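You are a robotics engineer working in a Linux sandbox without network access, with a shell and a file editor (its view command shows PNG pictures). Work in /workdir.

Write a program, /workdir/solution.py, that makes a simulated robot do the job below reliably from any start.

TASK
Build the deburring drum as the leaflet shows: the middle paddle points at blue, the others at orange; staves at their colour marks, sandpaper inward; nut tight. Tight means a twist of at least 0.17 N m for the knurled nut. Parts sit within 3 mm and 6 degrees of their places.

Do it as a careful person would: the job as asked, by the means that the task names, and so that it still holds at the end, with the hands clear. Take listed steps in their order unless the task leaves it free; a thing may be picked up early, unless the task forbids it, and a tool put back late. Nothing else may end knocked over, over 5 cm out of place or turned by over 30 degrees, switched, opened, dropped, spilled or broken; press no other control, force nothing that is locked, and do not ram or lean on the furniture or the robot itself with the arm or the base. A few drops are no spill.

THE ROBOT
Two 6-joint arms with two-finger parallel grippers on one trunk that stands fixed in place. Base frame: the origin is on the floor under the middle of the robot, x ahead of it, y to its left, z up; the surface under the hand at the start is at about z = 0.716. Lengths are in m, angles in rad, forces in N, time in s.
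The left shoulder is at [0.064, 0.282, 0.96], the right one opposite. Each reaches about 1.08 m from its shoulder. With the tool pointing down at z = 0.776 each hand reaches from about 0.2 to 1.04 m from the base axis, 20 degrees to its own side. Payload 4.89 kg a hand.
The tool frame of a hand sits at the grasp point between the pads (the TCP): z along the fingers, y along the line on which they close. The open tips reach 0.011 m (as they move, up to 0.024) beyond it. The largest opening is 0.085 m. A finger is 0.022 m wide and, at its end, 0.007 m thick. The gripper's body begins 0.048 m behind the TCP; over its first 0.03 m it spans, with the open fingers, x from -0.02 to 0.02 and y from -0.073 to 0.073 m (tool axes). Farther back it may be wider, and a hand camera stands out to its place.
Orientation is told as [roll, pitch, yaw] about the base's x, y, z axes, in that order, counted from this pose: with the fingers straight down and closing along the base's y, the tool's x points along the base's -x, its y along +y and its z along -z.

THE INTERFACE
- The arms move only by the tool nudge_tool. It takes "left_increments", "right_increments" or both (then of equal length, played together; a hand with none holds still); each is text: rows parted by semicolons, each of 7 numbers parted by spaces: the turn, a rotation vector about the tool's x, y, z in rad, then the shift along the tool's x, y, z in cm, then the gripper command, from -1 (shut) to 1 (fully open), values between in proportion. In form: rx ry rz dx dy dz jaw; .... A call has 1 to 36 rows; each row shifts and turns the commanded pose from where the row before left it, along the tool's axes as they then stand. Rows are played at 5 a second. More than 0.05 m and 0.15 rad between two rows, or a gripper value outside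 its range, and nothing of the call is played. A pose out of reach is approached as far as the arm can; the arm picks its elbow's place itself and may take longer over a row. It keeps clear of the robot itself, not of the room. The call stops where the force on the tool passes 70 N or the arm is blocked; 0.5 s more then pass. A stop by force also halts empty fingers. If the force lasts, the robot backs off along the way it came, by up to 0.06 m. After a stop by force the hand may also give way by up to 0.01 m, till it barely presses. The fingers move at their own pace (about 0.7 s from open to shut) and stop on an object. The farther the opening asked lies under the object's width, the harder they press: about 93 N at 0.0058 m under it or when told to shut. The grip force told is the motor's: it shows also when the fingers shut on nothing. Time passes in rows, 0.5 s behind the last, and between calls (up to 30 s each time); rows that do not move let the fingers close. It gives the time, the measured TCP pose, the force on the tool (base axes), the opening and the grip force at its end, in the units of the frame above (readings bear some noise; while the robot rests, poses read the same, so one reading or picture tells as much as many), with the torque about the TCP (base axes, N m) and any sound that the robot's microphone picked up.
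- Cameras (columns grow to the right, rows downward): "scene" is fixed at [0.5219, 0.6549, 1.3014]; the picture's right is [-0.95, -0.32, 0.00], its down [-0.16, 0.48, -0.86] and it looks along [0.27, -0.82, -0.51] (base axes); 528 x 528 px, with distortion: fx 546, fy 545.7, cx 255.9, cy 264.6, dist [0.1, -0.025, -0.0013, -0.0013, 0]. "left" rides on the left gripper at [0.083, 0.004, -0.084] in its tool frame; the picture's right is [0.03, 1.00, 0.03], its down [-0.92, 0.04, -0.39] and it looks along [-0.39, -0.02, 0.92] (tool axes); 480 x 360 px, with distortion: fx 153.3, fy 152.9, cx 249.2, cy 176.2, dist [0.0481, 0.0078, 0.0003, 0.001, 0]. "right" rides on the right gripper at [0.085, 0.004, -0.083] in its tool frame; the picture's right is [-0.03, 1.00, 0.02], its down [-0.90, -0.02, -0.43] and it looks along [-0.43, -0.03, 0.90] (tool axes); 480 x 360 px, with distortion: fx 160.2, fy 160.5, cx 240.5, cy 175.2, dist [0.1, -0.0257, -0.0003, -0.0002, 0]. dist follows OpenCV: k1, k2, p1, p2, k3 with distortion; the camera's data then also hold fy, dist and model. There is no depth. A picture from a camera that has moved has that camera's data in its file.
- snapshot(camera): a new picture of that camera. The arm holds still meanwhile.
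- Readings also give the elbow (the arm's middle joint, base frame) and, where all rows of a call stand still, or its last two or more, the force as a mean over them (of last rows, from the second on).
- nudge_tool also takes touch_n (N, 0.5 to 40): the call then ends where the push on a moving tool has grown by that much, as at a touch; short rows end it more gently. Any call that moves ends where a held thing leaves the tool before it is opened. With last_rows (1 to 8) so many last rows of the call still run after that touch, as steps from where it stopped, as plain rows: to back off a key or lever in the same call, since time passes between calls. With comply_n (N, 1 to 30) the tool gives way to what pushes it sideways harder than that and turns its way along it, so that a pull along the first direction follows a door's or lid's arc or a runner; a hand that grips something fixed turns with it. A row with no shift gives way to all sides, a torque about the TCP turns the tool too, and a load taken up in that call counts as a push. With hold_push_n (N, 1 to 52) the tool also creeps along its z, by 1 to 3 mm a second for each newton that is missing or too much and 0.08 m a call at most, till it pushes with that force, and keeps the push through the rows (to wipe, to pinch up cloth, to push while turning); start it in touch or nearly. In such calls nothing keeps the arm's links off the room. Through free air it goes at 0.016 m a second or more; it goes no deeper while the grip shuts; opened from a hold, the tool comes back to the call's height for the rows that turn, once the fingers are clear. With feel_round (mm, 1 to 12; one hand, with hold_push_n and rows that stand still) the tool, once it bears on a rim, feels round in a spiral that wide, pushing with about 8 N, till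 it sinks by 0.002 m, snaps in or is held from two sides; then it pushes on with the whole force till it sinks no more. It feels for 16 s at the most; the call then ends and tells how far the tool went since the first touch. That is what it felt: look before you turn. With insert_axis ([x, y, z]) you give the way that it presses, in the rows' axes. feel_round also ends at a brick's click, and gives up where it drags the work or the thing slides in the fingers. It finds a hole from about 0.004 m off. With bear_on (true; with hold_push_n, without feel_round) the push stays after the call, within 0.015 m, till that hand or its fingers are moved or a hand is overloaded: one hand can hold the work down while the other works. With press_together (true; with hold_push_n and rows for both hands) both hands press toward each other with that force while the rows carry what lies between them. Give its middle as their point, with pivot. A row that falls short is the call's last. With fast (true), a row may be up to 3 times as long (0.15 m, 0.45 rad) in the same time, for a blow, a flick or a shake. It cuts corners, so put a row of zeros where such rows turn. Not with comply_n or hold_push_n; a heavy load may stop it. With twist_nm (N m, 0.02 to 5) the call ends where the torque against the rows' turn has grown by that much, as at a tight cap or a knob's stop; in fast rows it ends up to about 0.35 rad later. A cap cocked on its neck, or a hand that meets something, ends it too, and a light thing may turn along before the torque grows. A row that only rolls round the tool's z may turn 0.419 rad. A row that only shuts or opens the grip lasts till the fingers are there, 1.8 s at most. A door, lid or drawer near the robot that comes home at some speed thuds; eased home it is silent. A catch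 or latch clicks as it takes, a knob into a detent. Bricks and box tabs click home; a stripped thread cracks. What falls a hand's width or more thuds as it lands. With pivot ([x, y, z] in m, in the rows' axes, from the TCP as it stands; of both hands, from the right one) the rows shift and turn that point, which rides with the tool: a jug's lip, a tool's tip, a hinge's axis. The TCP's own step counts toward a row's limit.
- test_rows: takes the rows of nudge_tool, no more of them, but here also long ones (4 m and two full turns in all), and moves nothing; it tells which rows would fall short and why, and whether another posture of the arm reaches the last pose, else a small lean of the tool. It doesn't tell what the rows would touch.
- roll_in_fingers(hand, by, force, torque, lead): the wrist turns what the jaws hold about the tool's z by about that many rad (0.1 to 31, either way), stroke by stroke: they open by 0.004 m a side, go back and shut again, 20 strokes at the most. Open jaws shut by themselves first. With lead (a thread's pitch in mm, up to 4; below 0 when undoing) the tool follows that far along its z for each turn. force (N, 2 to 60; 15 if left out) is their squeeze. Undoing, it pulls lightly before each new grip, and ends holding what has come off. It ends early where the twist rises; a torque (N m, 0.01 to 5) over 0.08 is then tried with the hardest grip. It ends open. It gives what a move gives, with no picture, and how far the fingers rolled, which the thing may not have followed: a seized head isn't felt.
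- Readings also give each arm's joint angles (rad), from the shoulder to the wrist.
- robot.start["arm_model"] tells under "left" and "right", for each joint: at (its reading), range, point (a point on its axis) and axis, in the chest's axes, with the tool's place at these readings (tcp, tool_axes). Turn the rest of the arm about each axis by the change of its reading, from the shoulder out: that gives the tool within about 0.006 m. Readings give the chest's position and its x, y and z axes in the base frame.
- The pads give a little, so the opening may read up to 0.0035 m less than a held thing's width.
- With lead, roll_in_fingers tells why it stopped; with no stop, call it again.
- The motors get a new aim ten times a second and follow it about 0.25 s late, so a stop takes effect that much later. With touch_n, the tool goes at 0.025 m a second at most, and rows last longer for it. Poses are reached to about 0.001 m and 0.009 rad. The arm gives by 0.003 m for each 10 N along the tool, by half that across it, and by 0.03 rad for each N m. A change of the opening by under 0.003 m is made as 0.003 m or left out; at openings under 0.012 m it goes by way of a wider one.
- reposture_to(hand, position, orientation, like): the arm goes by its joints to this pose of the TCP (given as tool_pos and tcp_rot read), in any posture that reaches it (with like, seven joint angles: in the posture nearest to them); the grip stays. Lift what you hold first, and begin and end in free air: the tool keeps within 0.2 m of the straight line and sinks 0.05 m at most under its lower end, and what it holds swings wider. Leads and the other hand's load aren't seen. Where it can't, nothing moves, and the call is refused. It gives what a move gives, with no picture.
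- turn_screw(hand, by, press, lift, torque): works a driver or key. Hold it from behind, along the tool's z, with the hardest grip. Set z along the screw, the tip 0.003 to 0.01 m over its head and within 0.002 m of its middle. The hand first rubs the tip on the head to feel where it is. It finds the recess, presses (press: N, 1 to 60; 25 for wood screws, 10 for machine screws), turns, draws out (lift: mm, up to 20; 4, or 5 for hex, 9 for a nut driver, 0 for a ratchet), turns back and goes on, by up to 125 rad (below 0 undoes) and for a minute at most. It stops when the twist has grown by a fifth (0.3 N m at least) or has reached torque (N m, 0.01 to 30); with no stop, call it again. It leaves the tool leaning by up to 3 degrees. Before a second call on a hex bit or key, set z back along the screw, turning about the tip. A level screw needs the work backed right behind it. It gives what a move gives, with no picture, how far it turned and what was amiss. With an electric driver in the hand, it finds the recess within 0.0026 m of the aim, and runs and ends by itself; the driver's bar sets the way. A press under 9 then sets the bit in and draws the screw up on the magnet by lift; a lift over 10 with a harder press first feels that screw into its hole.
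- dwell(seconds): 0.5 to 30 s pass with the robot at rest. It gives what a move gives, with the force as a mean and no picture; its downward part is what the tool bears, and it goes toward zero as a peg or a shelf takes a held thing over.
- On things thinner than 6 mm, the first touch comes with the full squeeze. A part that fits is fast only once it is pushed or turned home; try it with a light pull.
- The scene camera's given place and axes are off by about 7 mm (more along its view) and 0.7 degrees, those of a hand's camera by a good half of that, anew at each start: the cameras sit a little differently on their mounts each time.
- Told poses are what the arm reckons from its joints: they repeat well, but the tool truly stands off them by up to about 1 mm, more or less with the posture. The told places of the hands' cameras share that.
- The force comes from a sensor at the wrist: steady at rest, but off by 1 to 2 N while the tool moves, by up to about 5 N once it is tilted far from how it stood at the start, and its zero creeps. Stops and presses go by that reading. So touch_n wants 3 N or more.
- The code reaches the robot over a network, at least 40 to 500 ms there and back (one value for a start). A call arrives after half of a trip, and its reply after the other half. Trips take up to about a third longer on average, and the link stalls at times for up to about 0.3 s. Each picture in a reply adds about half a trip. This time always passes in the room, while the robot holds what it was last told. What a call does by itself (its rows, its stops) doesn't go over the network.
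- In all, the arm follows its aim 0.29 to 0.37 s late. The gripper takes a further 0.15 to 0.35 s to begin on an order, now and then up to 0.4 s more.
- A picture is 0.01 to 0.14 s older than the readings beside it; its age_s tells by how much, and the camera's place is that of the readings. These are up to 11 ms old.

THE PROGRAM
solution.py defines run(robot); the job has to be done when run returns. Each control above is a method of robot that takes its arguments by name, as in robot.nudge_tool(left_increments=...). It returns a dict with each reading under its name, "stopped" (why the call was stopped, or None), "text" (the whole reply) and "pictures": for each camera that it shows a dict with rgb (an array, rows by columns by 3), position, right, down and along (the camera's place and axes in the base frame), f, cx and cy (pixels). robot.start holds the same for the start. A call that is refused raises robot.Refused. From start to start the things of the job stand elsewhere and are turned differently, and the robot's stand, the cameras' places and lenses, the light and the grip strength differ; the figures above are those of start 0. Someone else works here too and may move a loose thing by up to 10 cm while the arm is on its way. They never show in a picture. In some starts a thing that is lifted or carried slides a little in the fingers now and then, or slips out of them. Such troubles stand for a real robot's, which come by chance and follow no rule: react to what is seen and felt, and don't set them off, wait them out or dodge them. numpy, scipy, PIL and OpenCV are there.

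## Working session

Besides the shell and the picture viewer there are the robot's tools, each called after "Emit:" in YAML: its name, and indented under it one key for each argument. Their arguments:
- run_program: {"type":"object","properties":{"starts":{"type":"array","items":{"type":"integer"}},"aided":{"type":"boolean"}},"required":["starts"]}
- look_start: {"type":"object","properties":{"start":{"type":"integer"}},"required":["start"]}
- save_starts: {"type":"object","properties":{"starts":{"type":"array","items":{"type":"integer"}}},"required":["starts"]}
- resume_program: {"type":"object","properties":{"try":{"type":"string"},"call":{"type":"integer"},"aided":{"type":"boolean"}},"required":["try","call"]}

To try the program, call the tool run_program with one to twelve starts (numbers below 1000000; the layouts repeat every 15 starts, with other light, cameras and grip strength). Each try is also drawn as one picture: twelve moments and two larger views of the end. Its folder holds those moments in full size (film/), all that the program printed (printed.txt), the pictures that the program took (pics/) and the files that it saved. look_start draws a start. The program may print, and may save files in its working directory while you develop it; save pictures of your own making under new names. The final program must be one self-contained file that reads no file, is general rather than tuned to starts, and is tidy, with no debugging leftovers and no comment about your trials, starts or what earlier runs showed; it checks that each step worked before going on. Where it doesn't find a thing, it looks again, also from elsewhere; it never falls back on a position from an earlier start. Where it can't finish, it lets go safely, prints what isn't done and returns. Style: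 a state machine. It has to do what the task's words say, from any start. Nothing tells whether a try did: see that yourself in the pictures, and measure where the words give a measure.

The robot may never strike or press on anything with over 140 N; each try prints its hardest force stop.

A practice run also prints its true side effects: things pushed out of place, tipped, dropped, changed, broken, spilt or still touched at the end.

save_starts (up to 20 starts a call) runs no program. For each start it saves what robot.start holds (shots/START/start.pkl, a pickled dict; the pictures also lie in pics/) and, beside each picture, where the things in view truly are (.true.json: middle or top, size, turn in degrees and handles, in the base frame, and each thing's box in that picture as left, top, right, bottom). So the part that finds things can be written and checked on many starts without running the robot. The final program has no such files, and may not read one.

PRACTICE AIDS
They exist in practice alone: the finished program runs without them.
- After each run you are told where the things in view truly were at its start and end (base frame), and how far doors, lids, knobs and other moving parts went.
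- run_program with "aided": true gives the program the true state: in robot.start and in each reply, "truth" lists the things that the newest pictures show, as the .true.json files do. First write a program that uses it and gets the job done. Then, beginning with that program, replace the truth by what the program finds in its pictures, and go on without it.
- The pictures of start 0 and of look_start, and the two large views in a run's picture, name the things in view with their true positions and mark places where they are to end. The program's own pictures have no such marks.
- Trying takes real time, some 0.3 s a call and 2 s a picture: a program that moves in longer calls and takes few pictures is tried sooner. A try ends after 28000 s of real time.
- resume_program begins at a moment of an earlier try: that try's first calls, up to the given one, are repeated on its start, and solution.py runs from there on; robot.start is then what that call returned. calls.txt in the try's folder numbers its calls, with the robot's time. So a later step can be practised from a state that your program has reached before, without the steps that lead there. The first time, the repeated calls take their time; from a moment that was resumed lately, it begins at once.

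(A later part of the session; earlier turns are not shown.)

```bash
cd /workdir && cat src/j_job.py
```

```text
# ------------------------------------------------------------------ the job

class State(enum.Enum):
    SURVEY = enum.auto()
    CALIBRATE = enum.auto()
    FIND = enum.auto()
    READ_STAVES = enum.auto()
    CHOOSE = enum.auto()
    DRAG = enum.auto()
    APPROACH = enum.auto()
    GRASP = enum.auto()
    CARRY = enum.auto()
    INSERT = enum.auto()
    RELEASE = enum.auto()
    CHECK = enum.auto()
    TIGHTEN = enum.auto()
    CHECK_NUT = enum.auto()
    RECOVER = enum.auto()
    SEEK = enum.auto()
    LEAVE = enum.auto()
    DONE = enum.auto()


MOST_TROUBLES, MOST_MOVES, MOST_TRIES, MOST_DRAGS, MOST_STROKES = 7, 45, 3, 4, 24
ABOVE_PARTS, ABOVE_STAVES = 0.19, 0.125
LOOKOUTS = [(0.88, 0.13), (0.88, -0.13), (0.8, -0.35), (0.62, -0.15), (0.65, 0.15), (0.85, 0.38), (1.0, 0.0)]
DRAG_PUSH, NUDGE, PUSH, HOLD_DOWN = 6, 10, 12, 24
SNUG, TIGHT = 0.07, 0.25
PAST_THE_RIM = {PADDLE: 0.014, STAVE: 0.009, DISC: 0.005, BEARING: 0.01, PULLEY: 0.008, NUT: 0.004}
MOST_OFFSET, MOST_TURN = 0.004, 3.5 * DEG


def standoff(tool):
    """The pose from which the camera has a clear view of where the fingers are at this pose."""
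    return shift(z=0.03) @ tool @ shift(z=-0.03)


class Job:
    """The state machine; each state is a method that returns the next state.

    `hold` is the tool's pose in the frame of the thing in the hand, or None while the hands are empty;
    `troubles` counts what has gone wrong since a part was last put on.
    """

    def __init__(self, robot):
        self.robot, self.bench = robot, Bench()
        self.arms = [Arm(robot, side) for side in SIDES]
        self.out = set(self.arms)
        self.views = [View(robot.start["pictures"][arm.side], arm.camera, arm.gap) for arm in self.arms]
        self.base = self.planner = self.move = self.hold = None
        self.steps, self.dropped, self.base_sited, self.nut_tight = [], set(), False, False
        self.troubles = self.moves = self.drags = 0

    def run(self):
        """Steps through the states. A fit or a plan that finds nothing to work on counts as a trouble too."""
        state = State.SURVEY
        while state is not State.DONE:
            try:
                dbg_state(self, state)  #DBG
                state = getattr(self, state.name.lower())()
            except (Trouble, self.robot.Refused, ValueError, IndexError) as trouble:
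                print(f"{state.name}: {trouble}")
                dbg("TROUBLE", trouble)  #DBG
                self.troubles += 1
                if state is State.LEAVE:
                    break
                state = State.RECOVER if self.troubles < MOST_TROUBLES else State.LEAVE
        self.report()

    # Helpers

    def use(self, arm):
        """Sends the other arm out of the way."""
        for other in self.out - {arm}:
            other.travel(other.rest, self.bench.terrain(floor=ABOVE_PARTS))
        self.out = {arm}

    def nearest_arm(self, position):
        return min(self.arms, key=lambda arm: length(position - arm.linkage.root) - 0.1 * (arm in self.out))

    def look_at(self, arm, target, distance, slant=(0, 0), roll=None):
        """Takes a picture of a place; a hand that holds something does so itself."""
        arm = arm if self.hold is None else self.move.arm
        self.use(arm)
        terrain = self.bench.terrain(floor=ABOVE_PARTS if self.base not in self.bench.things else ABOVE_STAVES)
        arm.travel(arm.viewpoint(terrain, target, distance, slant, roll), terrain)
        self.views.append(self.past_load(arm.look()))
        if self.planner is None:
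            self.bench.clutter.carve(self.views[-1], [])
        return self.views[-1]

    def past_load(self, view):
        """The view without what the held thing covers."""
        if self.hold is None:
            return view
        self.move.thing.put(view.tool @ inverse(self.hold))
        return view.behind([body for thing in self.bench.group(self.move.thing) for body in thing.bodies()])

    def open_seats(self):
        """The seats that are still empty, step by step."""
        steps = [[seat for seat in step if seat.part is None] for step in self.steps]
        return [step for step in steps if step]

    def locate(self, thing, view, spread=ON_THE_BENCH):
        """Fits a loose thing to a new view; raises Trouble if it isn't about where it was."""
        if not self.bench.still_there(thing, [view], spread):
            raise Trouble(f"the {thing} is not where it was")

    def measure_hold(self, view, drops, spread):
        """Fits the thing in the hand, which may have turned and sunk by any of the `drops`, to a view.

        How far it has sunk shows too weakly to be kept; that is left to touch.
        """
        thing, group, scene = self.move.thing, self.bench.group(self.move.thing), self.bench.things
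        expected, fits = view.tool @ inverse(self.hold), []
        for swept in (False, True):
            thing.put(expected)
            if swept:
                sweep([view], group, scene, vector(z=-drops), thing.kind.slips if spread[5] else [0])
            sunk = expected[2, 3] - thing.position[2]
            share = refine([view], group, scene, spread, pose(thing.pose[:3, :3], self.move.pinched(thing.pose)))
            fits.append((share - 0.08 * swept, shift(z=sunk) @ thing.pose))
        share, where = max(fits, key=lambda fit: fit[0])
        thing.put(where if share > 0.4 else expected)
        dbg_fit(self, "held", view, [thing], share, expected)  #DBG
        self.hold = inverse(thing.pose) @ view.tool

    def target(self):
        """The tool pose at which the held thing sits in its seat."""
        move = self.move
        return move.seat.pose @ move.left @ inverse(move.taken) @ self.hold

    def peek(self, holder, view):
        """A view of the holder: this one, or one from a little aside if the held thing hides too much."""
        def shown(motion):
            return len(Outline(view.moved(motion), self.bench.group(holder), self.bench.things).points)

        if shown(np.eye(4)) >= 60:
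            return view
        arm, hover = self.move.arm, self.move.arm.aim
        asides = shift(*np.vstack([regular(0.07, 12), regular(0.12, 12)]).T) @ shift(z=0.01)
        lift = arm.lift_needed(self.bench.terrain().roomy, asides @ hover, np.vstack([arm.skin(arm.gap), arm.load]))
        arm.slide(max(asides[(arm.slack(asides @ hover) > 0) & (lift < 0)], key=shown, default=np.eye(4)) @ hover)
        view = self.past_load(arm.look())
        arm.slide(hover)
        return view

    def lower(self, touch=NUDGE):
        """Feels straight down and returns how far above its target the hand stops."""
        arm, goal, depth = self.move.arm, self.target(), self.move.depth
        high = arm.aim[2, 3] - goal[2, 3]
        heights = np.minimum([high, depth + 0.012, max(depth - 0.026, 0.012), 0.012, -0.012], high)
        stops = shift(z=heights - high) @ arm.aim
        arm.follow([leg for k, step in enumerate((0.005, 0.0015, 0.004, 0.0012))
                    for leg in paced(stops[k:k + 2], step)], touch_n=touch)
        dbg("try high %.1f" % ((arm.tool[2, 3] - goal[2, 3]) / MM), (arm.tool - goal)[:2, 3] / MM, arm.force)  #DBG
        return arm.tool[2, 3] - goal[2, 3]

    def line_up(self, aside=0.0):
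        """Moves the held thing level till it is over its seat, or this far outward of that."""
        arm, goal = self.move.arm, self.target()
        outward = -self.move.seat.pose[:2, 1] if self.move.thing.kind is STAVE else goal[:2, 1]
        arm.slide(shift(*aside * outward, arm.aim[2, 3] - goal[2, 3]) @ goal, 0.003)

    def sound_out(self):
        """Touches the rim beside the opening with the held thing, to learn how far it has sunk in the fingers."""
        arm = self.move.arm
        clear = shift(z=self.move.depth + 0.018) @ self.target()
        arm.slide(shift(z=clear[2, 3] - arm.aim[2, 3]) @ arm.aim, 0.004)
        self.line_up(0.009)
        sunk = self.lower(TOUCH) - self.move.depth
        dbg("NOTE sunk %.1f" % (sunk / MM))  #DBG
        arm.slide(shift(z=clear[2, 3] - arm.aim[2, 3]) @ arm.aim, 0.004)
        self.hold = self.hold @ shift(*np.clip(sunk, 0, 0.015) * clear[2, :3])
        self.line_up()

    def let_go(self):
        arm = self.move.arm
        self.hold, self.bench.held, arm.load = None, None, np.zeros((0, 3))
        arm.grip(max(arm.gap, self.move.grasp.width) + GAP_TO_LEAVE)

    def back_off(self, arm):
        """Lifts the open hand off a part and looks down at it."""
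        arm.slide(shift(z=0.025) @ arm.aim, 0.005)
        arm.slide(arm.within_reach(shift(z=[0.03]) @ arm.aim)[0], 0.01)
        return arm.look()

    def inspect(self, seat, view):
        """Measures how a part sits in its seat on the base and notes whether that will do."""
        where = self.bench.measure_seated(seat.part, view)
        off = inverse(seat.pose) @ where
        seat.askew = length(off[:3, 3]) > MOST_OFFSET or length(rotvec(off)) > MOST_TURN
        if seat.askew:
            seat.part.put(seat.local @ off, seat.holder)
            dbg("NOTE askew", seat.name)  #DBG

    def close_in(self, thing):
        """Looks from all round at the likeliest place of a dropped thing and tells whether it is found."""
        for attempt, distance in enumerate((0.26, 0.2, 0.2)):
            spot = thing.middle if attempt else vector(*thing.middle[:2], self.bench.height + 0.03)
            self.views = []
            for slant in (*carry(turn(z=attempt + self.troubles), regular(0.27, 3)), np.zeros(3)):
                self.look_at(self.nearest_arm(spot), spot, distance, slant[:2])
            dbg_seek(self, thing, self.views)  #DBG
            share = self.bench.search_fallen(thing, self.views)
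            dbg_fit(self, "NOTE fallen", self.views[-1], [thing], share, thing.pose)  #DBG
            if attempt and share > FITS and (thing.kind is not STAVE or self.tell_faces(thing)):
                return True
        return False

    def tell_faces(self, stave):
        """Finds the sandpaper on a dropped stave, with a look at each face if need be."""
        for slant in 0.6 * stave.pose[:2, 1] * [[1], [-1]]:
            if self.bench.read_stave(stave, self.views) < 6:
                self.look_at(self.nearest_arm(stave.middle), stave.middle, 0.2, slant)
        return self.bench.read_stave(stave, self.views) > 2

    # States

    def survey(self):
        """Finds the base from high above."""
        self.bench.stock, self.bench.missing, self.base = [], [], None
        self.bench.carve(self.views)
        self.views = [] if self.troubles else self.views
        for x, y in LOOKOUTS:
            arm = self.arms[y < 0]
            self.look_at(arm, vector(x, y, self.bench.height), 0.38, (-0.2, 0), 2.6 * arm.outward)
            self.base = self.bench.spot_base(self.views)
            if self.base:
                self.bench.stock = [self.base]
                return State.CALIBRATE
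        raise Trouble("the base is nowhere to be seen")

    def calibrate(self):
        """Looks at the base from all round with both cameras."""
        middle = self.base.position + PLATE_TOP * MM * UP
        for arm in self.arms:
            ahead = unit((middle - arm.linkage.root)[:2])
            aside = arm.outward * ahead @ [[0, 1], [-1, 0]]
            for x, y, distance, slant, roll in (
                    (0, 0.18, 0.34, 0.2 * aside, 2.4), (0, 0, 0.27, 0.55 * aside, 1.3), (0, 0, 0.25, -0.65 * ahead, 0),
                    (0, 0, 0.27, -0.5 * aside - 0.1 * ahead, -1.3), (0, 0, 0.26, 0.1 * ahead, -2.6),
                    (-0.1, 0.2, 0.27, -0.3 * ahead, -1.5)):
                self.look_at(arm, middle + (x, arm.outward * y, 0), distance, slant, arm.outward * roll)
        self.bench.calibrate_on_base(self.base, self.views)
        self.bench.expect_parts()
        self.steps = leaflet(self.base)
        return State.FIND

    def find(self):
        """Finds the loose parts, with more pictures if some are missing."""
        bench = self.bench
        for x, y in LOOKOUTS:
            top_view = TopView(self.views, bench.height)
            if all([bench.search(thing, top_view) for thing in list(bench.missing)]):
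                return State.CHOOSE if self.planner else State.READ_STAVES
            self.look_at(self.arms[y < 0], vector(x, y, bench.height), 0.28)
        raise Trouble("not found: " + ", ".join(map(str, bench.missing)))

    def read_staves(self):
        """Looks at the staves from both sides to tell their colours and sandpaper faces."""
        bench, rack = self.bench, self.bench.all(RACK)[0]
        middle = rack.position + 0.07 * UP
        for slant in ((0, 0.55), (0, -0.55), (0.3, 0.45), (-0.3, -0.45), (-0.3, 0.45), (0.3, -0.45)):
            self.locate(rack, self.look_at(self.nearest_arm(middle), middle, 0.22, rack.pose[:2, :2] @ slant))
            sureness = min([bench.read_stave(stave, self.views) for stave in bench.all(STAVE)])
            if sureness > 3 and sum(stave.colour == "blue" for stave in bench.all(STAVE)) == 3:
                bench.calibrate(self.views)
                bench.carve(self.views)
                self.planner = Planner(bench, self.arms)
                return State.CHOOSE
        raise Trouble("the staves' faces can't be told apart")

    def choose(self):
        """Plans the next move in the leaflet's order."""
        self.views, steps, self.moves = [], self.open_seats(), self.moves + 1
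        if self.nut_tight or self.moves > MOST_MOVES:
            return State.LEAVE
        if not steps:
            return State.TIGHTEN
        if self.hold is not None:
            if self.move.thing is not self.base:
                move = self.planner.onward_move(self.move, steps[0], self.troubles > 1)
                self.move = move if move.cost < np.inf else self.move
            return State.CARRY
        fallen = [thing for thing in self.dropped if thing.holder is None and thing is not self.base]
        move = self.planner.next_move(steps[0], [seat.part for seat in sum(self.steps, [])], fallen)
        if (move.cost > OUT_OF_REACH or move.thing not in fallen) and self.drags < MOST_DRAGS:
            drag = cheapest(self.planner.drag_move(thing) for thing in fallen if thing.kind is STAVE)
            if drag.cost < OUT_OF_REACH:
                self.move, self.drags = drag, self.drags + 1
                return State.DRAG
        if move.cost > OUT_OF_REACH or (steps[0][0].kind is STAVE and not self.base_sited):
            self.base_sited = steps[0][0].kind is not PADDLE
            move = self.planner.base_move(self.base, sum(steps, [])) or move
        if move.cost > OUT_OF_REACH and move.thing is not self.base:
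            self.bench.missing += fallen
            self.bench.clutter.leeway = 0.08
            raise Trouble(f"there is no way to put the {steps[0][0].name} on")
        self.move = move
        return State.APPROACH

    def drag(self):
        """Slides a fallen stave into the open, to be looked for anew there."""
        move, arm, stave = self.move, self.move.arm, self.move.thing
        start, way = stave.pose @ move.grasp.tool, move.seat.pose[:2, 3] - stave.position[:2]
        self.use(arm)
        arm.travel(shift(z=0.015) @ start, self.bench.terrain(), 0)
        self.bench.missing.append(stave)
        if not arm.slide(shift(z=-0.008) @ start, 0.0015, touch_n=TOUCH):
            raise Trouble(f"the fingers did not touch the {stave}")
        arm.press(DRAG_PUSH, shift(*np.linspace(0, way, ROWS_A_CALL).T) @ arm.aim, insert_axis=list(-arm.aim[2, :3]))
        dbg("NOTE dragged", way / MM, (arm.tool - start)[:3, 3] / MM, arm.force)  #DBG
        stave.put(shift(*(arm.tool - start)[:2, 3]) @ stave.pose)
        return State.SEEK

    def approach(self):
        """Brings the open hand near the thing and looks where exactly it lies.

        If only this view keeps failing to show it, the other views are trusted.
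        """
        move, arm, thing = self.move, self.move.arm, self.move.thing
        self.use(arm)
        arm.travel(standoff(thing.pose @ move.taken @ move.grasp.tool), self.bench.terrain(),
                   move.grasp.width + GAP_TO_TAKE)
        if not self.bench.still_there(thing.holder or thing, [arm.look()]) and self.troubles < 3:
            raise Trouble(f"the {thing} is not where it was")
        return State.GRASP

    def grasp(self):
        """Closes the fingers on the thing, measures how it sits in them and lifts it."""
        move, arm, thing = self.move, self.move.arm, self.move.thing
        planned = move.taken @ move.grasp.tool
        goal = thing.pose @ planned
        above = goal @ shift(*0.025 * unit(goal[2, :3] * (1, 0, 1)))
        touched = arm.follow(paced([arm.aim, above], 0.005) + paced([above, goal], 0.003), touch_n=TOUCH)
        if touched and arm.tool[2, 3] > goal[2, 3] + 0.002:
            raise Trouble(f"the fingers met something above the {thing}")
        if not arm.holds(move.grasp.width):
            raise Trouble(f"the fingers did not close on the {thing}")
        self.hold, self.bench.held = planned @ shift(*(inverse(goal) @ arm.tool)[:3, 3] * (1, 0, 1)), thing
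        self.measure_hold(arm.look(), np.zeros(1), move.grasp.spread)
        arm.load = carry(inverse(arm.tool), np.vstack(thing.bodies() + [thing.position]))
        arm.slide(shift(z=0.03) @ arm.aim, 0.006)
        return State.CARRY

    def carry(self):
        """Takes the thing to just above its seat and looks at both."""
        move, arm, thing, holder = self.move, self.move.arm, self.move.thing, self.move.seat.holder
        above = 0.1 if thing.kind is STAVE else move.depth + 0.018
        arm.travel(shift(z=above) @ self.target(), self.bench.terrain())
        view = arm.look()
        self.measure_hold(view, MM * np.arange(12), np.multiply(move.grasp.spread, [0.3] * 3 + [1] * 3))
        if holder:
            self.locate(holder, self.peek(holder, self.past_load(view)), (2 * MM, 2 * MM, 0.3 * MM, 0, 0, 3 * DEG))
        return State.INSERT

    def insert(self):
        """Lowers the thing by touch, feeling round for the opening where it catches."""
        move, arm, thing = self.move, self.move.arm, self.move.thing
        self.line_up()
        high, past_the_rim = self.lower(), PAST_THE_RIM[thing.kind] if move.seat.holder else 0.015
        if move.seat.holder and past_the_rim < high < 0.025:
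            self.sound_out()
            high = self.lower()
        for reach in (3, 3, 5):
            if move.seat.holder and high > past_the_rim:
                arm.press(PUSH, np.stack([arm.aim] * 2), feel_round=reach, insert_axis=list(-arm.aim[2, :3]))
                dbg("felt", (arm.tool - self.target())[:3, 3] / MM, arm.force)  #DBG
                if not arm.holds(move.grasp.width):
                    raise Trouble(f"the {thing} slipped out of the fingers")
                high = self.lower()
        if not -0.008 < high <= past_the_rim:
            raise Trouble(f"the {thing} does not come to rest in its seat")
        return State.RELEASE

    def release(self):
        seat = self.move.seat
        self.move.thing.put(seat.local, seat.holder)
        seat.part, seat.tries = self.move.thing, seat.tries + 1
        self.let_go()
        return State.CHECK

    def check(self):
        """Looks whether the thing sits as it should, and has it put in anew if it doesn't."""
        seat, thing, view = self.move.seat, self.move.thing, self.back_off(self.move.arm)
        self.locate(seat.holder or thing, view)
        if seat.holder is self.base:
            self.troubles = 0
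            self.inspect(seat, view)
        if seat.askew and seat.tries < MOST_TRIES:
            move = self.planner.matched({thing: self.planner.takes(thing)}, [seat])[0]
            if move.cost < np.inf:
                self.move, seat.part = move, None
                return State.APPROACH
        return State.CHOOSE

    def tighten(self):
        """Runs the nut down stroke by stroke, then tightens it while pressing the base onto the bench.

        That push has to keep the base from turning along, but must not slide the fingers down onto the pulley.
        """
        width = grasps(NUT, self.base.size)[0].width
        arm = self.arms[self.planner.wrench_costs(self.base).argmin()]
        self.use(arm)
        arm.travel(standoff(arm.wound_up(nut_grip(self.base))), self.bench.terrain(), width + GAP_TO_TAKE)
        self.locate(self.base, arm.look())
        start, snug, push = arm.wound_up(nut_grip(self.base)), False, HOLD_DOWN
        if arm.slide(start, 0.004, touch_n=TOUCH):
            raise Trouble("the fingers met something above the nut")
        long_stroke = turn(z=np.arange(0, 2 * arm.linkage.most_roll - 0.3, 0.3))
        slow_stroke = turn(z=np.maximum(np.arange(-0.4, 1.2, 0.08), 0))
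        for stroke in range(MOST_STROKES):
            if not arm.holds(width):
                raise Trouble("the fingers did not close on the nut")
            if snug:
                stop, twist = arm.press(push, arm.aim @ slow_stroke, twist_nm=TIGHT)
                slid = start[2, 3] - arm.tool[2, 3] > 0.004
                self.nut_tight = "torque grew" in stop and not slid
                snug = slid or twist > 1.5 * SNUG
                dbg("stroke", stroke, push, stop[30:50], twist, arm.force, (arm.tool - start)[:3, 3] / MM)  #DBG
                push = np.clip(push - 4 if slid else push + 5 * snug, 14, 45)
            else:
                stop, _ = arm.press(TOUCH, arm.aim @ long_stroke, twist_nm=SNUG)
                snug = bool(stop) or stroke > MOST_STROKES / 2
            arm.grip(width + GAP_TO_TAKE)
            if self.nut_tight:
                return State.CHECK_NUT
            rolled = np.ptp(arm.linkage.posture(np.stack([start, arm.aim]))[:, 5])
            arm.play(start @ turn(z=np.linspace(rolled, 0, 17)))
        raise Trouble("the nut does not get tight")

    def check_nut(self):
        """Looks whether the nut has gone all the way down."""
        seat, view = self.steps[-1][0], self.back_off(next(iter(self.out)))
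        seat.local = seat.part.local = shift(z=-NUT_TRAVEL) @ seat.local
        self.bench.fit(self.base, [view], 0.008)
        self.inspect(seat, view)
        return State.LEAVE

    def recover(self):
        """Backs off, with the thing if it is still in the hand, and looks again where everything is."""
        if self.move is None:
            self.planner = None
            return State.SURVEY
        arm, thing, bench = next(iter(self.out)), self.move.thing, self.bench
        if self.hold is not None and not arm.holds(self.move.grasp.width):
            thing.put(arm.tool @ inverse(self.hold))
            bench.missing.append(thing)
            self.dropped.add(thing)
            self.let_go()
        elif self.hold is None and arm.jaws == 0:
            arm.grip(arm.gap + GAP_TO_LEAVE)
        self.views, spot = [], vector(*arm.tool[:2, 3], bench.height)
        self.look_at(arm, spot, 0.3)
        self.look_at(arm, spot, 0.25, (-0.5, 0))
        bench.review(self.views)
        dbg("missing", [str(thing) for thing in bench.missing])  #DBG
        return State.SEEK

    def seek(self):
        """Looks for what was dropped near where it fell."""
        for thing in self.dropped.intersection(self.bench.missing) - {self.base}:
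            lost_at = thing.pose
            if self.close_in(thing):
                self.bench.missing.remove(thing)
                for view in self.views:
                    self.bench.clutter.carve(view, self.bench.bodies())
            else:
                thing.put(lost_at)
                if thing.kind is STAVE:
                    raise Trouble(f"the dropped {thing} is nowhere to be seen")
        return State.FIND

    def leave(self):
        """Sets down what is still held and takes both hands away."""
        if self.hold is not None:
            arm = self.move.arm
            arm.slide(shift(z=self.bench.height - arm.aim[2, 3]) @ arm.aim, 0.003, touch_n=TOUCH)
            self.let_go()
        for arm in self.out:
            if arm.jaws == 0:
                arm.grip(arm.gap + GAP_TO_LEAVE)
        self.use(None)
        return State.DONE

    def report(self):
        seats = sum(self.steps, [])
        faults = [f"the {seat.name} is not on" for seat in seats if seat.part is None]
        faults += [f"the {seat.name} may sit off its place" for seat in seats if seat.part and seat.askew]
        faults += [] if self.nut_tight else ["the nut is not tight"]
        if not seats:
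            print("Not done: nothing is built, because the parts were not found.")
        else:
            print("Not done: " + "; ".join(faults) + "." if faults else "The drum is built and its nut is tight.")


def run(robot):
    robot = record(robot)  #DBG
    Job(robot).run()
    print(' ' * 3000)  #DBG
```

```bash
cd /workdir && cat src/h_bench.py
```

```text
# ------------------------------------------------------- what is on the bench

FITS = 0.55


def clearest(views, thing, scene, most=3):
    """The views that show a thing best: near, from above and unhidden."""
    top = thing.points(thing.kind.corners[thing.kind.corners[:, 2] > 0])
    usable = [view for view in views if length(view.eye - thing.position) < 0.55
              and unit(view.eye - thing.position)[2] > 0.5 and in_sight(view, top, scene).mean() > 0.6]
    usable.sort(key=lambda view: length(view.eye - thing.position) ** 2 / (view.eye - thing.position)[2])
    return usable[:most]


def tint(view, points, scene):
    """The logarithms of the red and the blue that a view shows at the points; NaN if it shows too few of them."""
    seen = in_sight(view, points, scene)
    if seen.mean() < 0.5:
        return np.full(2, np.nan)
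    return np.median(np.log(sample(view.rgb, view.project(points[seen])) + 8), 0)[::2]


class Cloud:
    """How well the views agree that the space round a lost thing has its colour, from -1 to 1.

    What known things hide counts neither way, and neither does the colour in front of clutter or of like things.
    """

    CELL, CELLS = 0.003, np.array([140, 140, 62])

    def __init__(self, views, thing, bench):
        self.corner = vector(*thing.middle[:2], bench.height) - self.CELL * vector(*self.CELLS[:2] / 2, 1)
        alike = bench.bodies(without=[other for other in bench.things if other.looks != thing.looks])
        fresh = {view: view.colour(thing.looks) * view.behind(alike).free for view in views}

        def shown(view, points):
            ground = view.eye + (points - view.eye) * (view.eye[2] - bench.height) / (view.eye - points)[:, 2:]
            trust = np.maximum(map_value(bench.clutter.bench, ground), 0.6 * (thing.kind is STAVE))
            return trust * sample(fresh[view], view.project(points))

        points = [self.corner[None]]
        for level in range(1, self.CELLS[2]):
            layer = self.corner + self.CELL * (vector(*grid(*map(np.arange, self.CELLS[:2])), level) + 0.5)
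            points.append(layer[sum(shown(view, layer) for view in views) > 0.9])
        points = np.vstack(points)
        votes = np.mean([(shown(view, points) + sample(view.colour(thing.looks), view.project(points)) - 1)
                         * in_sight(view, points, bench.things) for view in views], 0)
        self.votes = -np.ones(self.CELLS, np.float32)
        self.votes[self.cells(points)] = votes
        self.votes, self.random = gaussian_filter(self.votes, 0.5), np.random.default_rng(0)
        away = length((points - thing.middle)[:, :2])
        self.points, self.density = points, gaussian_filter(self.votes, 1.5)[self.cells(points)] - 2 * away

    def cells(self, points):
        return tuple(np.moveaxis(np.clip(((points - self.corner) / self.CELL).astype(int), 0, self.CELLS - 1), -1, 0))

    def score(self, poses, filling):
        return self.votes[self.cells(carry(poses, filling))].mean(-1)

    def breed(self, filling, seeds, tumble):
        """The pose that best lays flat points into the colour near the seeds; it stays level unless it may tumble."""
        random = self.random
        tilts = tumble * random.normal(size=(2, 4000))
        poses = (shift(*random.choice(seeds, 4000).T) @ turn(*tilts) @ turn(z=random.uniform(0, 2 * np.pi, 4000))
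                 @ shift(*-random.choice(filling, 4000).T))
        for scale in np.geomspace(1, 0.1, 16):
            best = poses[np.argsort(-self.score(poses, filling))[:100]]
            steps = (scale * np.multiply(ANY_WAY, (1, 1, 1, tumble, tumble, 1)) * random.normal(size=(1500, 6))).T
            poses = np.concatenate([best, random.choice(best, 1500) @ shift(*steps[:3]) @ turn(*steps[3:])])
        return best[0]

    def sightings(self, thing, spots):
        """Likely poses of the thing at the densest spots, each with its score."""
        filling = thing.size * np.vstack([points for colour, points in thing.kind.zones if colour != "bench"])
        flat = turn(x=90 * DEG * (thing.kind is STAVE)) @ shift(*-filling.mean(0))
        filling = carry(flat, self.random.permutation(filling)[:90])
        for _ in range(spots):
            near = length(self.points - self.points[self.density.argmax()]) < 0.025
            self.density[near] -= 0.5
            for tumble in (0, 1):
                where = self.breed(filling, self.points[near], tumble)
                yield self.score(where, filling), where @ flat


class Bench:
    """What is known of the bench: its height, the parts on it and what else is in the way."""

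    def __init__(self):
        self.height, self.size = TOLD_HEIGHT, 1.0
        self.stock, self.missing, self.held = [], [], None
        self.clutter = Clutter(self.height)

    @property
    def things(self):
        """The things that rest at known places."""
        return [thing for thing in self.stock if (thing.holder or thing) not in self.missing + [self.held]]

    def expect_parts(self):
        """Lists the loose parts and the full rack as things to be looked for."""
        kinds = (RACK, DISC, PULLEY, PADDLE, PADDLE, PADDLE, BEARING, NUT)
        self.missing = [Thing(kind, np.eye(4), self.size) for kind in kinds]
        self.stock += self.missing + [Thing(STAVE, slot, self.size, holder=self.missing[0]) for slot in RACK_SLOTS]

    def all(self, kind):
        return [thing for thing in self.things if thing.kind is kind]

    def group(self, thing):
        """A thing and all that it holds."""
        return [thing] + [other for other in self.stock if other.holder is thing]

    def bodies(self, without=()):
        return [body for thing in self.things if thing not in without for body in thing.bodies()]

    def terrain(self, without=(), floor=0.04):
        return Terrain(self.height, self.clutter, self.bodies(without), floor)

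    def carve(self, views):
        self.clutter = Clutter(self.height)
        for view in views:
            self.clutter.carve(view, self.bodies())

    def spot_base(self, views):
        """The base roughly where the views show it, before the cameras are calibrated."""
        for _, where in TopView(views, self.height).sightings(BASE.zones, self.size, [0], 5):
            base = Thing(BASE, where, self.size)
            for view in clearest(views, base, [], 2):
                share, outline = outline_of_base(view, base)
                if share > 0.7:
                    return Thing(BASE, shift(*(base.position + outline.lead.position)[:2] / 2, self.height), self.size)
        return None

    def calibrate_on_base(self, base, views):
        """The first calibration, from the base alone."""
        outlines = [outline for share, outline in (outline_of_base(view, base) for view in views) if share > 0.7]
        if any(sum(outline.view.camera is view.camera for outline in outlines) < 4 for view in views):
            raise Trouble("too few pictures show the base where it was")
        base.put(shift(*base.position) @ turn(z=yaw_of(outlines[0].lead.pose)))
        for outline in outlines:
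            turned = yaw_of(outline.lead.pose) - yaw_of(base.pose)
            outline.local, outline.lead = carry(turn(z=turned - wrap(turned, 60 * DEG)), outline.local), base
        calibration = Calibration([outline.view for outline in outlines], [base])
        for spread in (20, 5, 2, 1, 1):
            calibration.improve(outlines, spread)
        self.calibrate(calibration.views)
        self.turn_to_orange(base, calibration.views)

    def calibrate(self, views):
        calibration = Calibration(views, self.things)
        for reach in (1.5, 1, 1):
            calibration.improve([Outline(view, self.group(thing), self.things).match(reach)
                                 for thing in calibration.places
                                 for view in clearest(views, thing, [], len(views))], 0.7 * reach)
        self.height, self.size = self.things[0].position[2], self.things[0].size

    def fit(self, thing, views, radius=0.0, spread=ON_THE_BENCH):
        """Fits a loose thing, with what it holds, to the views and returns their support."""
        group, height = self.group(thing), thing.position[2]
        if radius:
            sweep(views, group, self.things, nearby(radius), thing.kind.trial_yaws)
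        share = refine(views, group, self.things, spread)
        thing.put(shift(z=height - thing.position[2]) @ thing.pose)
        return share

    def still_there(self, thing, views, spread=ON_THE_BENCH):
        """Fits a loose thing to new views and tells whether it is about where it was."""
        before = thing.local
        share = self.fit(thing, views, spread=spread)
        if share < 0.7:
            first, thing.local = (share, thing.local), before
            second = self.fit(thing, views, 0.008, spread) - 0.1, thing.local
            share, thing.local = max(first, second, key=lambda fit: fit[0])
        dbg_fit(self, "locate", views[0], self.group(thing), share, before)  #DBG
        if share < 0.5:
            thing.local = before
        return share >= 0.5

    def measure_seated(self, thing, view):
        """The pose at which a view shows a part that has been put on the base."""
        scene, fits = [other for other in self.things if other is not thing], []
        spread = (0.5 * MM, 0.5 * MM, MM, 0, 0, 8 * DEG * (thing.kind.folds != ROUND))
        spread = (MM, MM, MM, 3 * DEG, DEG, DEG) if thing.kind is STAVE else spread
        for swept in (False, True):
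            trial = Thing(thing.kind, thing.pose, thing.size)
            if swept:
                sweep([view], [trial], scene, vector(z=MM * np.arange(10)), thing.kind.slips)
            fits.append((refine([view], [trial], scene, spread, trial.pose) - 0.2 * swept, trial.pose))
        share, where = max(fits, key=lambda fit: fit[0])
        dbg_fit(self, "seated", view, [Thing(thing.kind, where, thing.size)], share, thing.pose)  #DBG
        return where if share > 0.45 else thing.pose

    def review(self, views):
        """Fits the loose things to new views and lists those as missing that are no longer there."""
        for thing in [thing for thing in self.things if thing.holder is None]:
            best = clearest(views, thing, [other for other in self.things if other not in self.group(thing)])
            if best and not self.still_there(thing, best):
                self.missing.append(thing)

    def leads(self, thing, top_view):
        """Where to look for a missing thing: a score, a pose and how far it may lie off that.

        The base and the rack change their looks as the drum grows; they are then also tried round their last place.
        """
        kind, load = thing.kind, [other.kind for other in self.group(thing)[1:]]
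        zones = SHUT_DRUM if DISC in load else OPEN_DRUM if PADDLE in load else kind.zones
        yaws = np.arange(0, 360 / kind.folds, 8) * DEG if kind.folds < 6 else [yaw_of(thing.pose)]
        if kind is RACK and len(load) < len(RACK_SLOTS):
            zones, yaws = zones[1:], yaw_of(thing.pose) + np.arange(-40, 45, 8) * DEG
        leads = [(*lead, 0.004 + 0.08 * kind.radius) for lead in top_view.sightings(zones, self.size, yaws, 14)]
        return leads if zones is kind.zones else leads + [(0.3, thing.pose, 0.028)]

    def search(self, thing, top_view):
        """Looks for a missing thing wherever nothing else is known to be, and tells whether it is found."""
        kind, last, fits = thing.kind, thing.pose, []
        others = [other for other in self.things if other is not thing and other.holder is not thing]
        self.missing.remove(thing)
        for score, where, radius in self.leads(thing, top_view):
            thing.put(where)
            if score > 0.25 and all(length(o.position - thing.position) > 0.7 * o.kind.radius for o in others):
                views = clearest(top_view.views, thing, others)
                share = self.fit(thing, views, radius) if views else 0
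                dbg("   lead", thing, "%.2f %.2f" % (score, share), thing.position)  #DBG
                fits += [(score * share, thing.pose, views)] if share > FITS else []
        if not fits:
            thing.put(last)
            self.missing.append(thing)
            return False
        _, thing.local, views = max(fits, key=lambda fit: fit[0])
        if kind is BASE:
            self.still_there(thing, views)
            self.turn_to_orange(thing, top_view.views)
        turned = yaw_of(thing.pose) - yaw_of(last)
        thing.put(spun(thing.pose, wrap(turned, 2 * np.pi / (3 if kind is BASE else kind.folds)) - turned))
        return True

    def perches(self, thing, views):
        """Likely poses of a grey thing on top of the end disc, where only its edges tell it.

        They get a low score, because the disc's hub has much the same edges.
        """
        for body in [body for disc in self.all(DISC) for body in disc.bodies() if thing.looks == "grey"]:
            thing.put(shift(*body[:, :2].mean(0), body[:, 2].max()))
            sweep(views, [thing], [], nearby(np.ptp(body[:, 0]) / 2, 2 * MM))
            yield -0.09, thing.pose

    def search_fallen(self, thing, views):
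        """Puts a dropped thing where the views show it, however it lies, and returns their support."""
        kind, scene, fits = thing.kind, self.things, []
        ways_up = [np.eye(4)] if kind.flips else [np.eye(4), thing.scaled(kind.upside_down)]
        sightings = [*Cloud(views, thing, self).sightings(thing, 4), *self.perches(thing, views)]
        for (score, where), way_up in itertools.product(sightings, ways_up):
            thing.put(where @ way_up)
            sweep(views, [thing], scene, vector(*grid(*[MM * np.arange(-6, 7, 1.5)] * 3)))
            share = refine(views, [thing], scene, ANY_WAY, shift(*thing.middle), (3, 2, 2, 1.5, 1, 1))
            dbg("   cand %.2f %.2f" % (score, share), thing.middle, thing.pose[2, :3])  #DBG
            sunk = self.height - np.vstack(thing.bodies())[:, 2].min()
            fits.append((share * ramp(score, -0.3, 0) - 0.1 * ramp(sunk, 0.001, 0.002), thing.pose))
        share, thing.local = max(fits, key=lambda fit: fit[0])
        if kind.flips and thing.pose[2, 2] < 0:
            thing.put(thing.seat(kind.upside_down))
        self.level(thing)
        return share

    def level(self, thing):
        """Lays a thing exactly level if it nearly is, and onto the bench top unless it stands on or in something."""
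        axes = np.vstack([thing.pose[:3, :3].T, -thing.pose[:3, :3].T])
        tilt, lying = np.cross(axes[axes[:, 2].argmax()], UP), abs(thing.pose[2, 2]) < 0.5
        if length(tilt) < (7 if lying else 4) * DEG and (lying or thing.kind is not STAVE):
            thing.put(shift(*thing.middle) @ turn(*tilt) @ shift(*-thing.middle) @ thing.pose)
            gap = np.vstack(thing.bodies())[:, 2].min() - self.height
            thing.put(shift(z=-gap * (gap < 0.0045)) @ thing.pose)

    def turn_to_orange(self, base, views):
        """Turns the model of the base so that its x axis points at an orange mark."""
        votes = 0
        for view, (k, mark) in itertools.product(views, enumerate(around(MARK_AREA, 6))):
            votes += (-1) ** k * np.nan_to_num(tint(view, base.points(mark), self.things) @ (1, -1))
        if votes < 0:
            base.put(spun(base.pose, 60 * DEG))

    def read_stave(self, stave, views):
        """Sets a stave's colour and turns its model's y toward the sandpaper. Returns how sure that is.

        The stave's own colour falls off sharply at the border of the sandpaper.
        """
        warmth = sureness = 0
        for view, face in itertools.product(views, (1, -1)):
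            strips = [stave.points(strip * (1, face, 1)) for strip in STAVE_STRIPS]
            outside, inside = (tint(view, strip, self.things) for strip in strips)
            redness, way = outside[0] - outside[1], view.eye - strips[1].mean(0)
            fall = (outside - inside)[0 if redness > 0 else 1]
            fineness = face * (way @ stave.pose[:3, 1]) / length(way) ** 2
            if fineness > 0.8 and abs(redness) > 0.3 and np.isfinite(fall):
                warmth += fineness * redness
                sureness += fineness * face * np.clip((fall - 0.22) / 0.12, -1, 1)
        if warmth:
            stave.colour = "orange" if warmth > 0 else "blue"
        if sureness < 0:
            stave.local = stave.local @ turn(z=np.pi)
        return abs(sureness)
```

```bash
cd /workdir && cat src/i_plan.py
```

```text
# ---------------------------------------------------------------- planning

@dataclasses.dataclass(eq=False)
class Seat:
    """A place for a part: a pose on a holder at its middle size, or on the bench if there is no holder.

    `depth` is how far above the seat the part first meets what guides it in.
    """
    kind: Kind
    local: np.ndarray
    holder: Thing = None
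    depth: float = 0.0
    colour: str = None
    name: str = ""
    part: Thing = None
    tries: int = 0
    askew: bool = False

    @property
    def pose(self):
        return self.local if self.holder is None else self.holder.seat(self.local)


GAP_TO_TAKE, GAP_TO_LEAVE = 0.014, 0.008
OUT_OF_REACH, RELAY, FALLEN = 50, 2.5, 4
SLOT_DEPTH = (PLATE_TOP - SLOT_FLOOR) * MM
NUT_TRAVEL = 7.5 * MM


def leaflet(base):
    """The steps of the leaflet in their order, each as the seats that it fills."""
    def on_spindle(kind, height, name, yaw=0):
        return [Seat(kind, shift(z=height * MM) @ turn(z=yaw * DEG), base, (SPINDLE_TOP - height) * MM, name=name)]

    def in_slots(colour, first):
        slot = shift(SLOT_RADIUS * MM, 0, SLOT_FLOOR * MM) @ turn(z=90 * DEG)
        return [Seat(STAVE, turn(z=yaw * DEG) @ slot, base, SLOT_DEPTH, colour, colour + " stave")
                for yaw in range(first, 360, 120)]

    return [on_spindle(PADDLE, 20, "lower paddle"), on_spindle(PADDLE, 41, "middle paddle", yaw=60),
            on_spindle(PADDLE, 62, "upper paddle"), in_slots("orange", 0), in_slots("blue", 60),
            on_spindle(DISC, 85.5, "end disc"), on_spindle(BEARING, 113, "bearing"),
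            on_spindle(PULLEY, 122, "pulley"), on_spindle(NUT, 146, "nut")]


def nut_grip(base):
    """Where the TCP is when the fingers turn the nut, clear of the pulley."""
    return base.position + (base.size * 0.144 + fingertip(0.03)) * UP


@dataclasses.dataclass(eq=False)
class Grasp:
    """The hand's pose in the frame of a part, the part's width there, and what speaks against it.

    `spread` is how far the part may sit off in the fingers, along and about its own axes.
    """
    tool: np.ndarray
    width: float
    cost: float
    spread: tuple


def pinch(yaw, lean, low, width, spread, offset=None, cost=0):
    """A grasp round a part's z axis, with the pads' lowest corner at height `low`.

    That corner lies on the axis, unless `offset` tells where the middle of the fingertips does.
    """
    hand = leaning(0, lean * DEG)
    middle, corner = carry(hand, vector([0, -np.sign(lean) * HALF_PAD], 0, fingertip(width)))
    along = offset if offset is not None else (middle - corner)[0] * min(abs(lean) / 35, 1)
    tool = turn(z=yaw * DEG) @ shift(along - middle[0], 0, low - corner[2]) @ hand
    return Grasp(tool, width, cost + (lean / (60 if lean > 0 else 35)) ** 2, spread)


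@functools.lru_cache(maxsize=None)
def grasps(kind, size):
    """The ways to take a part of this kind.

    Those that cost FALLEN are for a stave that lies flat, a part on its rim and an upturned paddle or nut.
    """
    mm, shifts = size * MM, (0.6 * MM, 0.6 * MM, 0.3 * MM)
    if kind is STAVE:
        by_faces = [pinch(yaw, side * lean, 70.5 * mm, 6 * mm, (0.5 * MM, 0, 0, 0, 0, 0), offset * MM)
                    for yaw in (0, 180) for side in (1, -1)
                    for lean, offset in ((20, 2), (25, 3), (30, 0), (38, -3), (46, -7))]
        by_edges = [pinch(yaw, side * lean, low * mm, 43 * mm, (0, 0.3 * MM, 0.5 * MM, 0.3 * DEG, 0, 0),
                          side * (HALF_PAD * abs(np.cos(lean * DEG)) - 2 * mm), FALLEN)
                    for yaw in (90, 270) for side in (1, -1)
                    for lean, low in ((30, 62), (45, 62), (60, 62), (45, 35), (65, 35), (85, 62), (85, 35), (115, 56))]
        return by_faces + by_edges
    if kind is PADDLE:
        width, spread = 25.4 * mm, shifts + (0, 0, 4 * DEG)
        ways = [pinch(yaw, lean, (8.5 if abs(lean) > 30 else 12.5) * mm, width, spread)
                for yaw in (0, 60) for lean in (0, 20, -20, 35, -35, -42, 45, 52, 58, 64)]
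    elif kind is BASE:
        ways = [pinch(30, lean, low * mm, width * mm, shifts + (0, 0, 0), cost=cost)
                for low, width, cost in ((108, 12, 0), (124, 12, 1.5), (140, 8, 2.5))
                for lean in (0, 15, -15, 30, -30, 45, -40)]
    else:
        yaws, low, width = {DISC: ((30,), 15.5 * mm, 29.4 * mm), BEARING: ((0,), 1.8 * MM, 31.8 * mm),
                            PULLEY: ((0, 20, 40), 2 * MM, 51 * mm), NUT: ((0,), 4 * MM, 29.6 * mm)}[kind]
        spread = shifts + (0, 0, 0)
        ways = [pinch(yaw, lean, low, width, spread, cost=FALLEN * (lean > 45))
                for yaw in yaws for lean in (0, 15, -15, 30, -30, 45, -40, 65, 80)]
    for lean in (52, 58, 64) if kind in (PADDLE, NUT) else ():
        ways.append(pinch(0, lean, (11 if kind is PADDLE else 2.5) * mm, width, spread, cost=FALLEN))
        ways[-1].tool = shift(z=size * kind.height) @ turn(x=np.pi) @ ways[-1].tool
    return ways


def reach_cost(arm, tools):
    """What speaks against the arm's posture at each of the tool poses."""
    posture = arm.linkage.posture(tools)
    slack = arm.linkage.slack(posture)
    cost = (2 * np.exp(-abs(slack) / 0.012) + 0.2 * posture[..., 4] ** 2
            + ramp(abs(posture[..., 5]), arm.linkage.most_roll - 0.3, arm.linkage.most_roll))
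    return np.where(slack > 0, cost, np.inf)


def pose_costs(arm, terrain, tools, gap, rise):
    """What speaks against each of the tool poses, from which the hand has to rise straight."""
    cost = np.maximum(reach_cost(arm, tools), reach_cost(arm, shift(z=rise) @ tools))
    near = np.isfinite(cost)
    if near.any():
        points = arm.hull(tools[near], arm.skin(gap))
        parts, clutter, easy = (lift_needed(heights, points)
                                for heights in (terrain.parts, terrain.clutter, terrain.easy))
        risk = 1.0 * (easy > 0) + (clutter > 0) * (2 + 200 * clutter)
        cost[near] += np.where((parts > 0) | (clutter > terrain.leeway), np.inf, risk)
    return cost


@dataclasses.dataclass(eq=False)
class Move:
    """One part taken to one seat; `taken` and `left` are the part's symmetries at the two ends."""
    cost: float
    arm: Arm = None
    thing: Thing = None
    seat: Seat = None
    grasp: Grasp = None
    taken: np.ndarray = None
    left: np.ndarray = None

    @property
    def depth(self):
        return self.thing.size * self.seat.depth

    def pinched(self, where):
        """The point between the fingertips when the thing is at this pose."""
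        return (where @ self.taken @ self.grasp.tool @ shift(z=fingertip(self.grasp.width) - 0.004))[:3, 3]


def cheapest(moves):
    return min(moves, key=lambda move: move.cost, default=Move(np.inf))


class Planner:
    """Chooses the arm, the grasp and the seat for the next part."""

    def __init__(self, bench, arms):
        self.bench, self.arms = bench, arms
        self.area = cv2.convexHull(np.float32(np.vstack(bench.bodies())[:, :2]))

    def ends(self, thing, where, terrain, gap, rise):
        """Costs of holding a thing at a pose, by arm, grasp and symmetry."""
        ways = grasps(thing.kind, thing.size)
        tools = where @ thing.symmetries @ np.array([grasp.tool for grasp in ways])[:, None]
        widths, costs = np.array([grasp.width for grasp in ways]), np.zeros((len(self.arms),) + tools.shape[:2])
        for (index, arm), width in itertools.product(enumerate(self.arms), set(widths)):
            costs[index, widths == width] = pose_costs(arm, terrain, tools[widths == width], width + gap, rise)
        return costs

    @staticmethod
    def awkwardness(thing):
        costs = np.array([grasp.cost for grasp in grasps(thing.kind, thing.size)])[:, None]
        return np.where(costs < FALLEN, costs, np.inf) if thing.holder else costs

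    def takes(self, thing):
        terrain = self.bench.terrain([thing])
        opened, shut = (self.ends(thing, thing.pose, terrain, gap, 0.05) for gap in (GAP_TO_TAKE, 0))
        return np.maximum(opened, shut) + self.awkwardness(thing)

    def leaves(self, thing, seat, terrain):
        rise = 0.1 if thing.kind is STAVE else seat.depth + 0.025
        return self.ends(thing, seat.pose, terrain, GAP_TO_LEAVE, rise)

    def wrench_costs(self, base):
        """What speaks against turning the nut, for each arm."""
        tools = shift(*nut_grip(base)) @ shift(z=[0, 0.03]) @ FINGERS_DOWN
        return np.array([reach_cost(arm, tools).max() for arm in self.arms])

    def joined(self, thing, seat, takes, leaves):
        total = takes.min(2) + leaves.min(2)
        best = np.unravel_index(total.argmin(), total.shape)
        taken, left = thing.symmetries[[takes[best].argmin(), leaves[best].argmin()]]
        return Move(total[best], self.arms[best[0]], thing, seat, grasps(thing.kind, thing.size)[best[1]], taken, left)

    def matched(self, takes, seats):
        """The direct moves that together fill the seats best; `takes` holds the loose things' costs."""
        terrain, example = self.bench.terrain(takes if len(takes) == 1 else ()), next(iter(takes))
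        leaves = [self.leaves(example, seat, terrain) for seat in seats]
        moves = [[self.joined(thing, seat, takes[thing], costs) if thing.colour == seat.colour else Move(np.inf)
                  for seat, costs in zip(seats, leaves)] for thing in takes]
        pairs = linear_sum_assignment([[min(move.cost, OUT_OF_REACH) for move in row] for row in moves])
        return [moves[row][column] for row, column in zip(*pairs)]

    def free_spots(self, thing, terrain, margin):
        """Places among the parts where the bench has room for a thing, and how much room is left."""
        free = (terrain.relief == 0) & (cv2.resize(self.bench.clutter.bench, terrain.relief.shape[::-1]) > 0)
        room = CELL * cv2.distanceTransform(np.uint8(free), cv2.DIST_L2, 5) - thing.size * thing.kind.radius
        spots = map_points(0.015).reshape(-1, 3) + self.bench.height * UP
        spots = spots[map_value(room, spots) > margin]
        spots = spots[[cv2.pointPolygonTest(self.area, tuple(spot[:2]), True) > 0.015 for spot in spots]]
        return spots, map_value(room, spots)

    def bench_seats(self, thing, terrain, margin, ways):
        """Seats on free spots that both arms reach, for each of the ways in which the thing may lie."""
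        spots, room = self.free_spots(thing, terrain, margin)
        far = np.max([length((spots - arm.linkage.root)[:, :2]) for arm in self.arms], 0)
        order = np.argsort(np.maximum(far, 0.84) - np.minimum(room - margin, 0.04)
                           + 0.05 * length(spots - thing.position))
        ways = ways @ shift(z=-thing.kind.height / 2)
        ways = thing.scaled(shift(z=-carry(ways, thing.kind.corners)[..., 2].min(1)) @ ways)
        return [Seat(thing.kind, shift(*spot) @ way) for spot in spots[order[:18:3]] for way in ways]

    def parking(self, thing, terrain):
        """Seats in which a thing can be put down for a while; an upturned one is stood on its side."""
        if thing.upturned:
            return self.bench_seats(thing, terrain, 0.02, turn(z=np.arange(0, 360, 30) * DEG) @ turn(y=-np.pi / 2))
        if thing.kind is not STAVE:
            return self.bench_seats(thing, terrain, 0.01, turn(z=np.array([0, 90]) * DEG / thing.kind.folds))
        rack = self.bench.all(RACK)[0]
        others = [stave.position for stave in self.bench.all(STAVE) if stave is not thing]
        seats = [Seat(STAVE, slot @ turn(z=yaw), rack, SLOT_DEPTH) for slot in RACK_SLOTS for yaw in (0, np.pi)
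                 if length(rack.seat(slot)[:3, 3] - others).min() > 0.01]
        yaw, roll = grid(np.arange(0, 180, 45) * DEG, [np.pi / 2, -np.pi / 2])
        return seats + ([] if thing.holder else self.bench_seats(thing, terrain, 0.04, turn(z=yaw) @ turn(x=roll)))

    def relay(self, thing, takes, seats):
        """The move to a parking place from which one or two new grasps get the thing to one of the seats."""
        terrain, awkwardness = self.bench.terrain([thing]), self.awkwardness(thing)
        stops = self.parking(thing, terrain)
        regrips = [self.ends(thing, stop.pose, terrain, GAP_TO_TAKE, 0.05) for stop in stops]
        arrivals = [np.maximum(costs, self.leaves(thing, stop, terrain)) for stop, costs in zip(stops, regrips)]
        direct, via = [self.leaves(thing, seat, terrain) for seat in seats], []
        for _ in range(2):
            onward = np.min(direct + via, (0, 3))[..., None] + awkwardness
            via = [arrival + RELAY + min((regrip + onward).min(), OUT_OF_REACH)
                   for arrival, regrip in zip(arrivals, regrips)]
        return cheapest(self.joined(thing, stop, takes, costs) for stop, costs in zip(stops, via))

    def best_move(self, takes, seats):
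        """The best move toward filling these seats, which belong to one step."""
        move = cheapest(self.matched(takes, seats))
        if move.cost > RELAY + 1.5:
            thing = min(takes, key=lambda thing: takes[thing].min())
            move = cheapest([move, self.relay(thing, takes[thing], seats)])
        return move

    def next_move(self, seats, placed, fallen):
        """The best move of a part that is not yet placed; what has fallen goes first if it can."""
        takes = {thing: self.takes(thing) for thing in self.bench.all(seats[0].kind)
                 if thing not in placed and thing.colour == seats[0].colour}
        move = cheapest(self.best_move({thing: takes[thing]}, seats) for thing in takes if thing in fallen)
        return move if move.cost < OUT_OF_REACH else self.best_move(takes, seats)

    def onward_move(self, move, seats, must_regrip):
        """A new goal for the thing that is in the hand."""
        thing = move.thing
        takes = np.where([[[arm is move.arm and grasp is move.grasp and np.allclose(taken, move.taken)
                            for taken in thing.symmetries] for grasp in grasps(thing.kind, thing.size)]
                          for arm in self.arms], 0, np.inf)
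        return self.relay(thing, takes, seats) if must_regrip else self.best_move({thing: takes}, seats)

    @staticmethod
    def open_ways(stave, terrain):
        """The level shifts by which a lying stave slides onto the bare bench without running into anything."""
        ways = np.vstack([regular(far, 16) for far in (0.025, 0.05, 0.08, 0.11, 0.15)])
        patch = stave.points(vector(*grid(MM * np.linspace(-17, 17, 6), 0, MM * np.linspace(4, 84, 11))))
        relief = map_value(terrain.relief, patch + np.linspace(0, ways[:, None], 16))
        caught = (terrain.height + relief > patch[:, 2] + 0.003).sum(-1)
        return ways[(caught.max(0) == caught[0]) & ~relief[-1].any(-1)]

    def drag_move(self, stave):
        """The move that slides a lying stave, under the shut fingertips, to where it can be gripped."""
        terrain, face = self.bench.terrain([stave]), np.sign(stave.pose[2, 1]) * STAVE.corners[:, 1].max()
        normal, moves = unit(face * stave.pose[:3, 1]), []
        flat = (shift(*stave.middle) @ turn(*unit(np.cross(normal, UP)) * np.arccos(min(normal[2], 1)))
                @ shift(*-stave.middle) @ stave.pose)
        yaw, lean, along = grid(np.arange(0, 360, 30) * DEG, np.r_[0, 20, -20, 40] * DEG, np.r_[0, 24, -24] * MM)
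        tools = (shift(*stave.points(vector(0, face, STAVE.height / 2 + along)).T) @ leaning(yaw, lean)
                 @ shift(np.sign(lean) * HALF_PAD, 0, -fingertip(0)))
        starts = [pose_costs(arm, terrain, tools, 0, 0.03) + lean ** 2 + 20 * abs(along) for arm in self.arms]
        ways = self.open_ways(stave, terrain) + (terrain.height + abs(face) - stave.middle[2]) * UP
        for way in ways if normal[2] > 0.7 else ():
            seat = Seat(STAVE, shift(*way) @ flat)
            regrip = (self.ends(stave, seat.pose, terrain, GAP_TO_TAKE + 0.008, 0.05) + self.awkwardness(stave)).min()
            for arm, start in zip(self.arms, starts):
                best = np.argsort(start)[:24]
                costs = start[best] + np.max([pose_costs(arm, terrain, shift(*step) @ tools[best], 0, 0.03)
                                              for step in np.linspace(0, way, 5)[1:]], 0)
                touch = Grasp(inverse(stave.pose) @ tools[best[costs.argmin()]], 0, 0, ())
                moves.append(Move(costs.min() + regrip + 5 * length(way), arm, stave, seat, touch))
        return cheapest(moves)

    def base_move(self, base, seats):
        """The move that draws the base to where the staves and the nut can be put on, and clear of the next part.

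        None if it doesn't pay.
        """
        loose = [thing for thing in self.bench.all(seats[0].kind) if thing.holder is None]
        takes = {stave: self.takes(stave) for stave in self.bench.all(STAVE) if stave.holder not in (base, None)}
        slots = [seat for seat in seats if seat.kind is STAVE]
        home, terrain = base.pose, self.bench.terrain(self.bench.group(base))

        def outlook(spot):
            base.put(pose(home[:3, :3], spot))
            costs = [move.cost for move in (self.matched(takes, slots) if takes and slots else ())]
            costs += [self.wrench_costs(base).min()] + [self.takes(thing).min() for thing in loose]
            base.put(home)
            return np.minimum(costs, OUT_OF_REACH).sum()

        now, lifts, moves = outlook(base.position), self.takes(base), []
        spots, room = self.free_spots(base, terrain, 0.008)
        near = np.argsort(length(spots - base.position))[:160]
        for index in near[::len(near) // 50 + 1] if now > 1.3 * len(slots) + 2 else ():
            site = Seat(BASE, pose(home[:3, :3], spots[index]))
            same_turn = lifts + self.leaves(base, site, terrain)
            moves.append(self.joined(base, site, same_turn / 2, same_turn / 2))
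            moves[-1].cost += (RELAY + outlook(spots[index]) + 25 * length(spots[index] - base.position)
                               + ramp(room[index], 0.02, 0.008))
        return cheapest(moves) if cheapest(moves).cost < now else None
```

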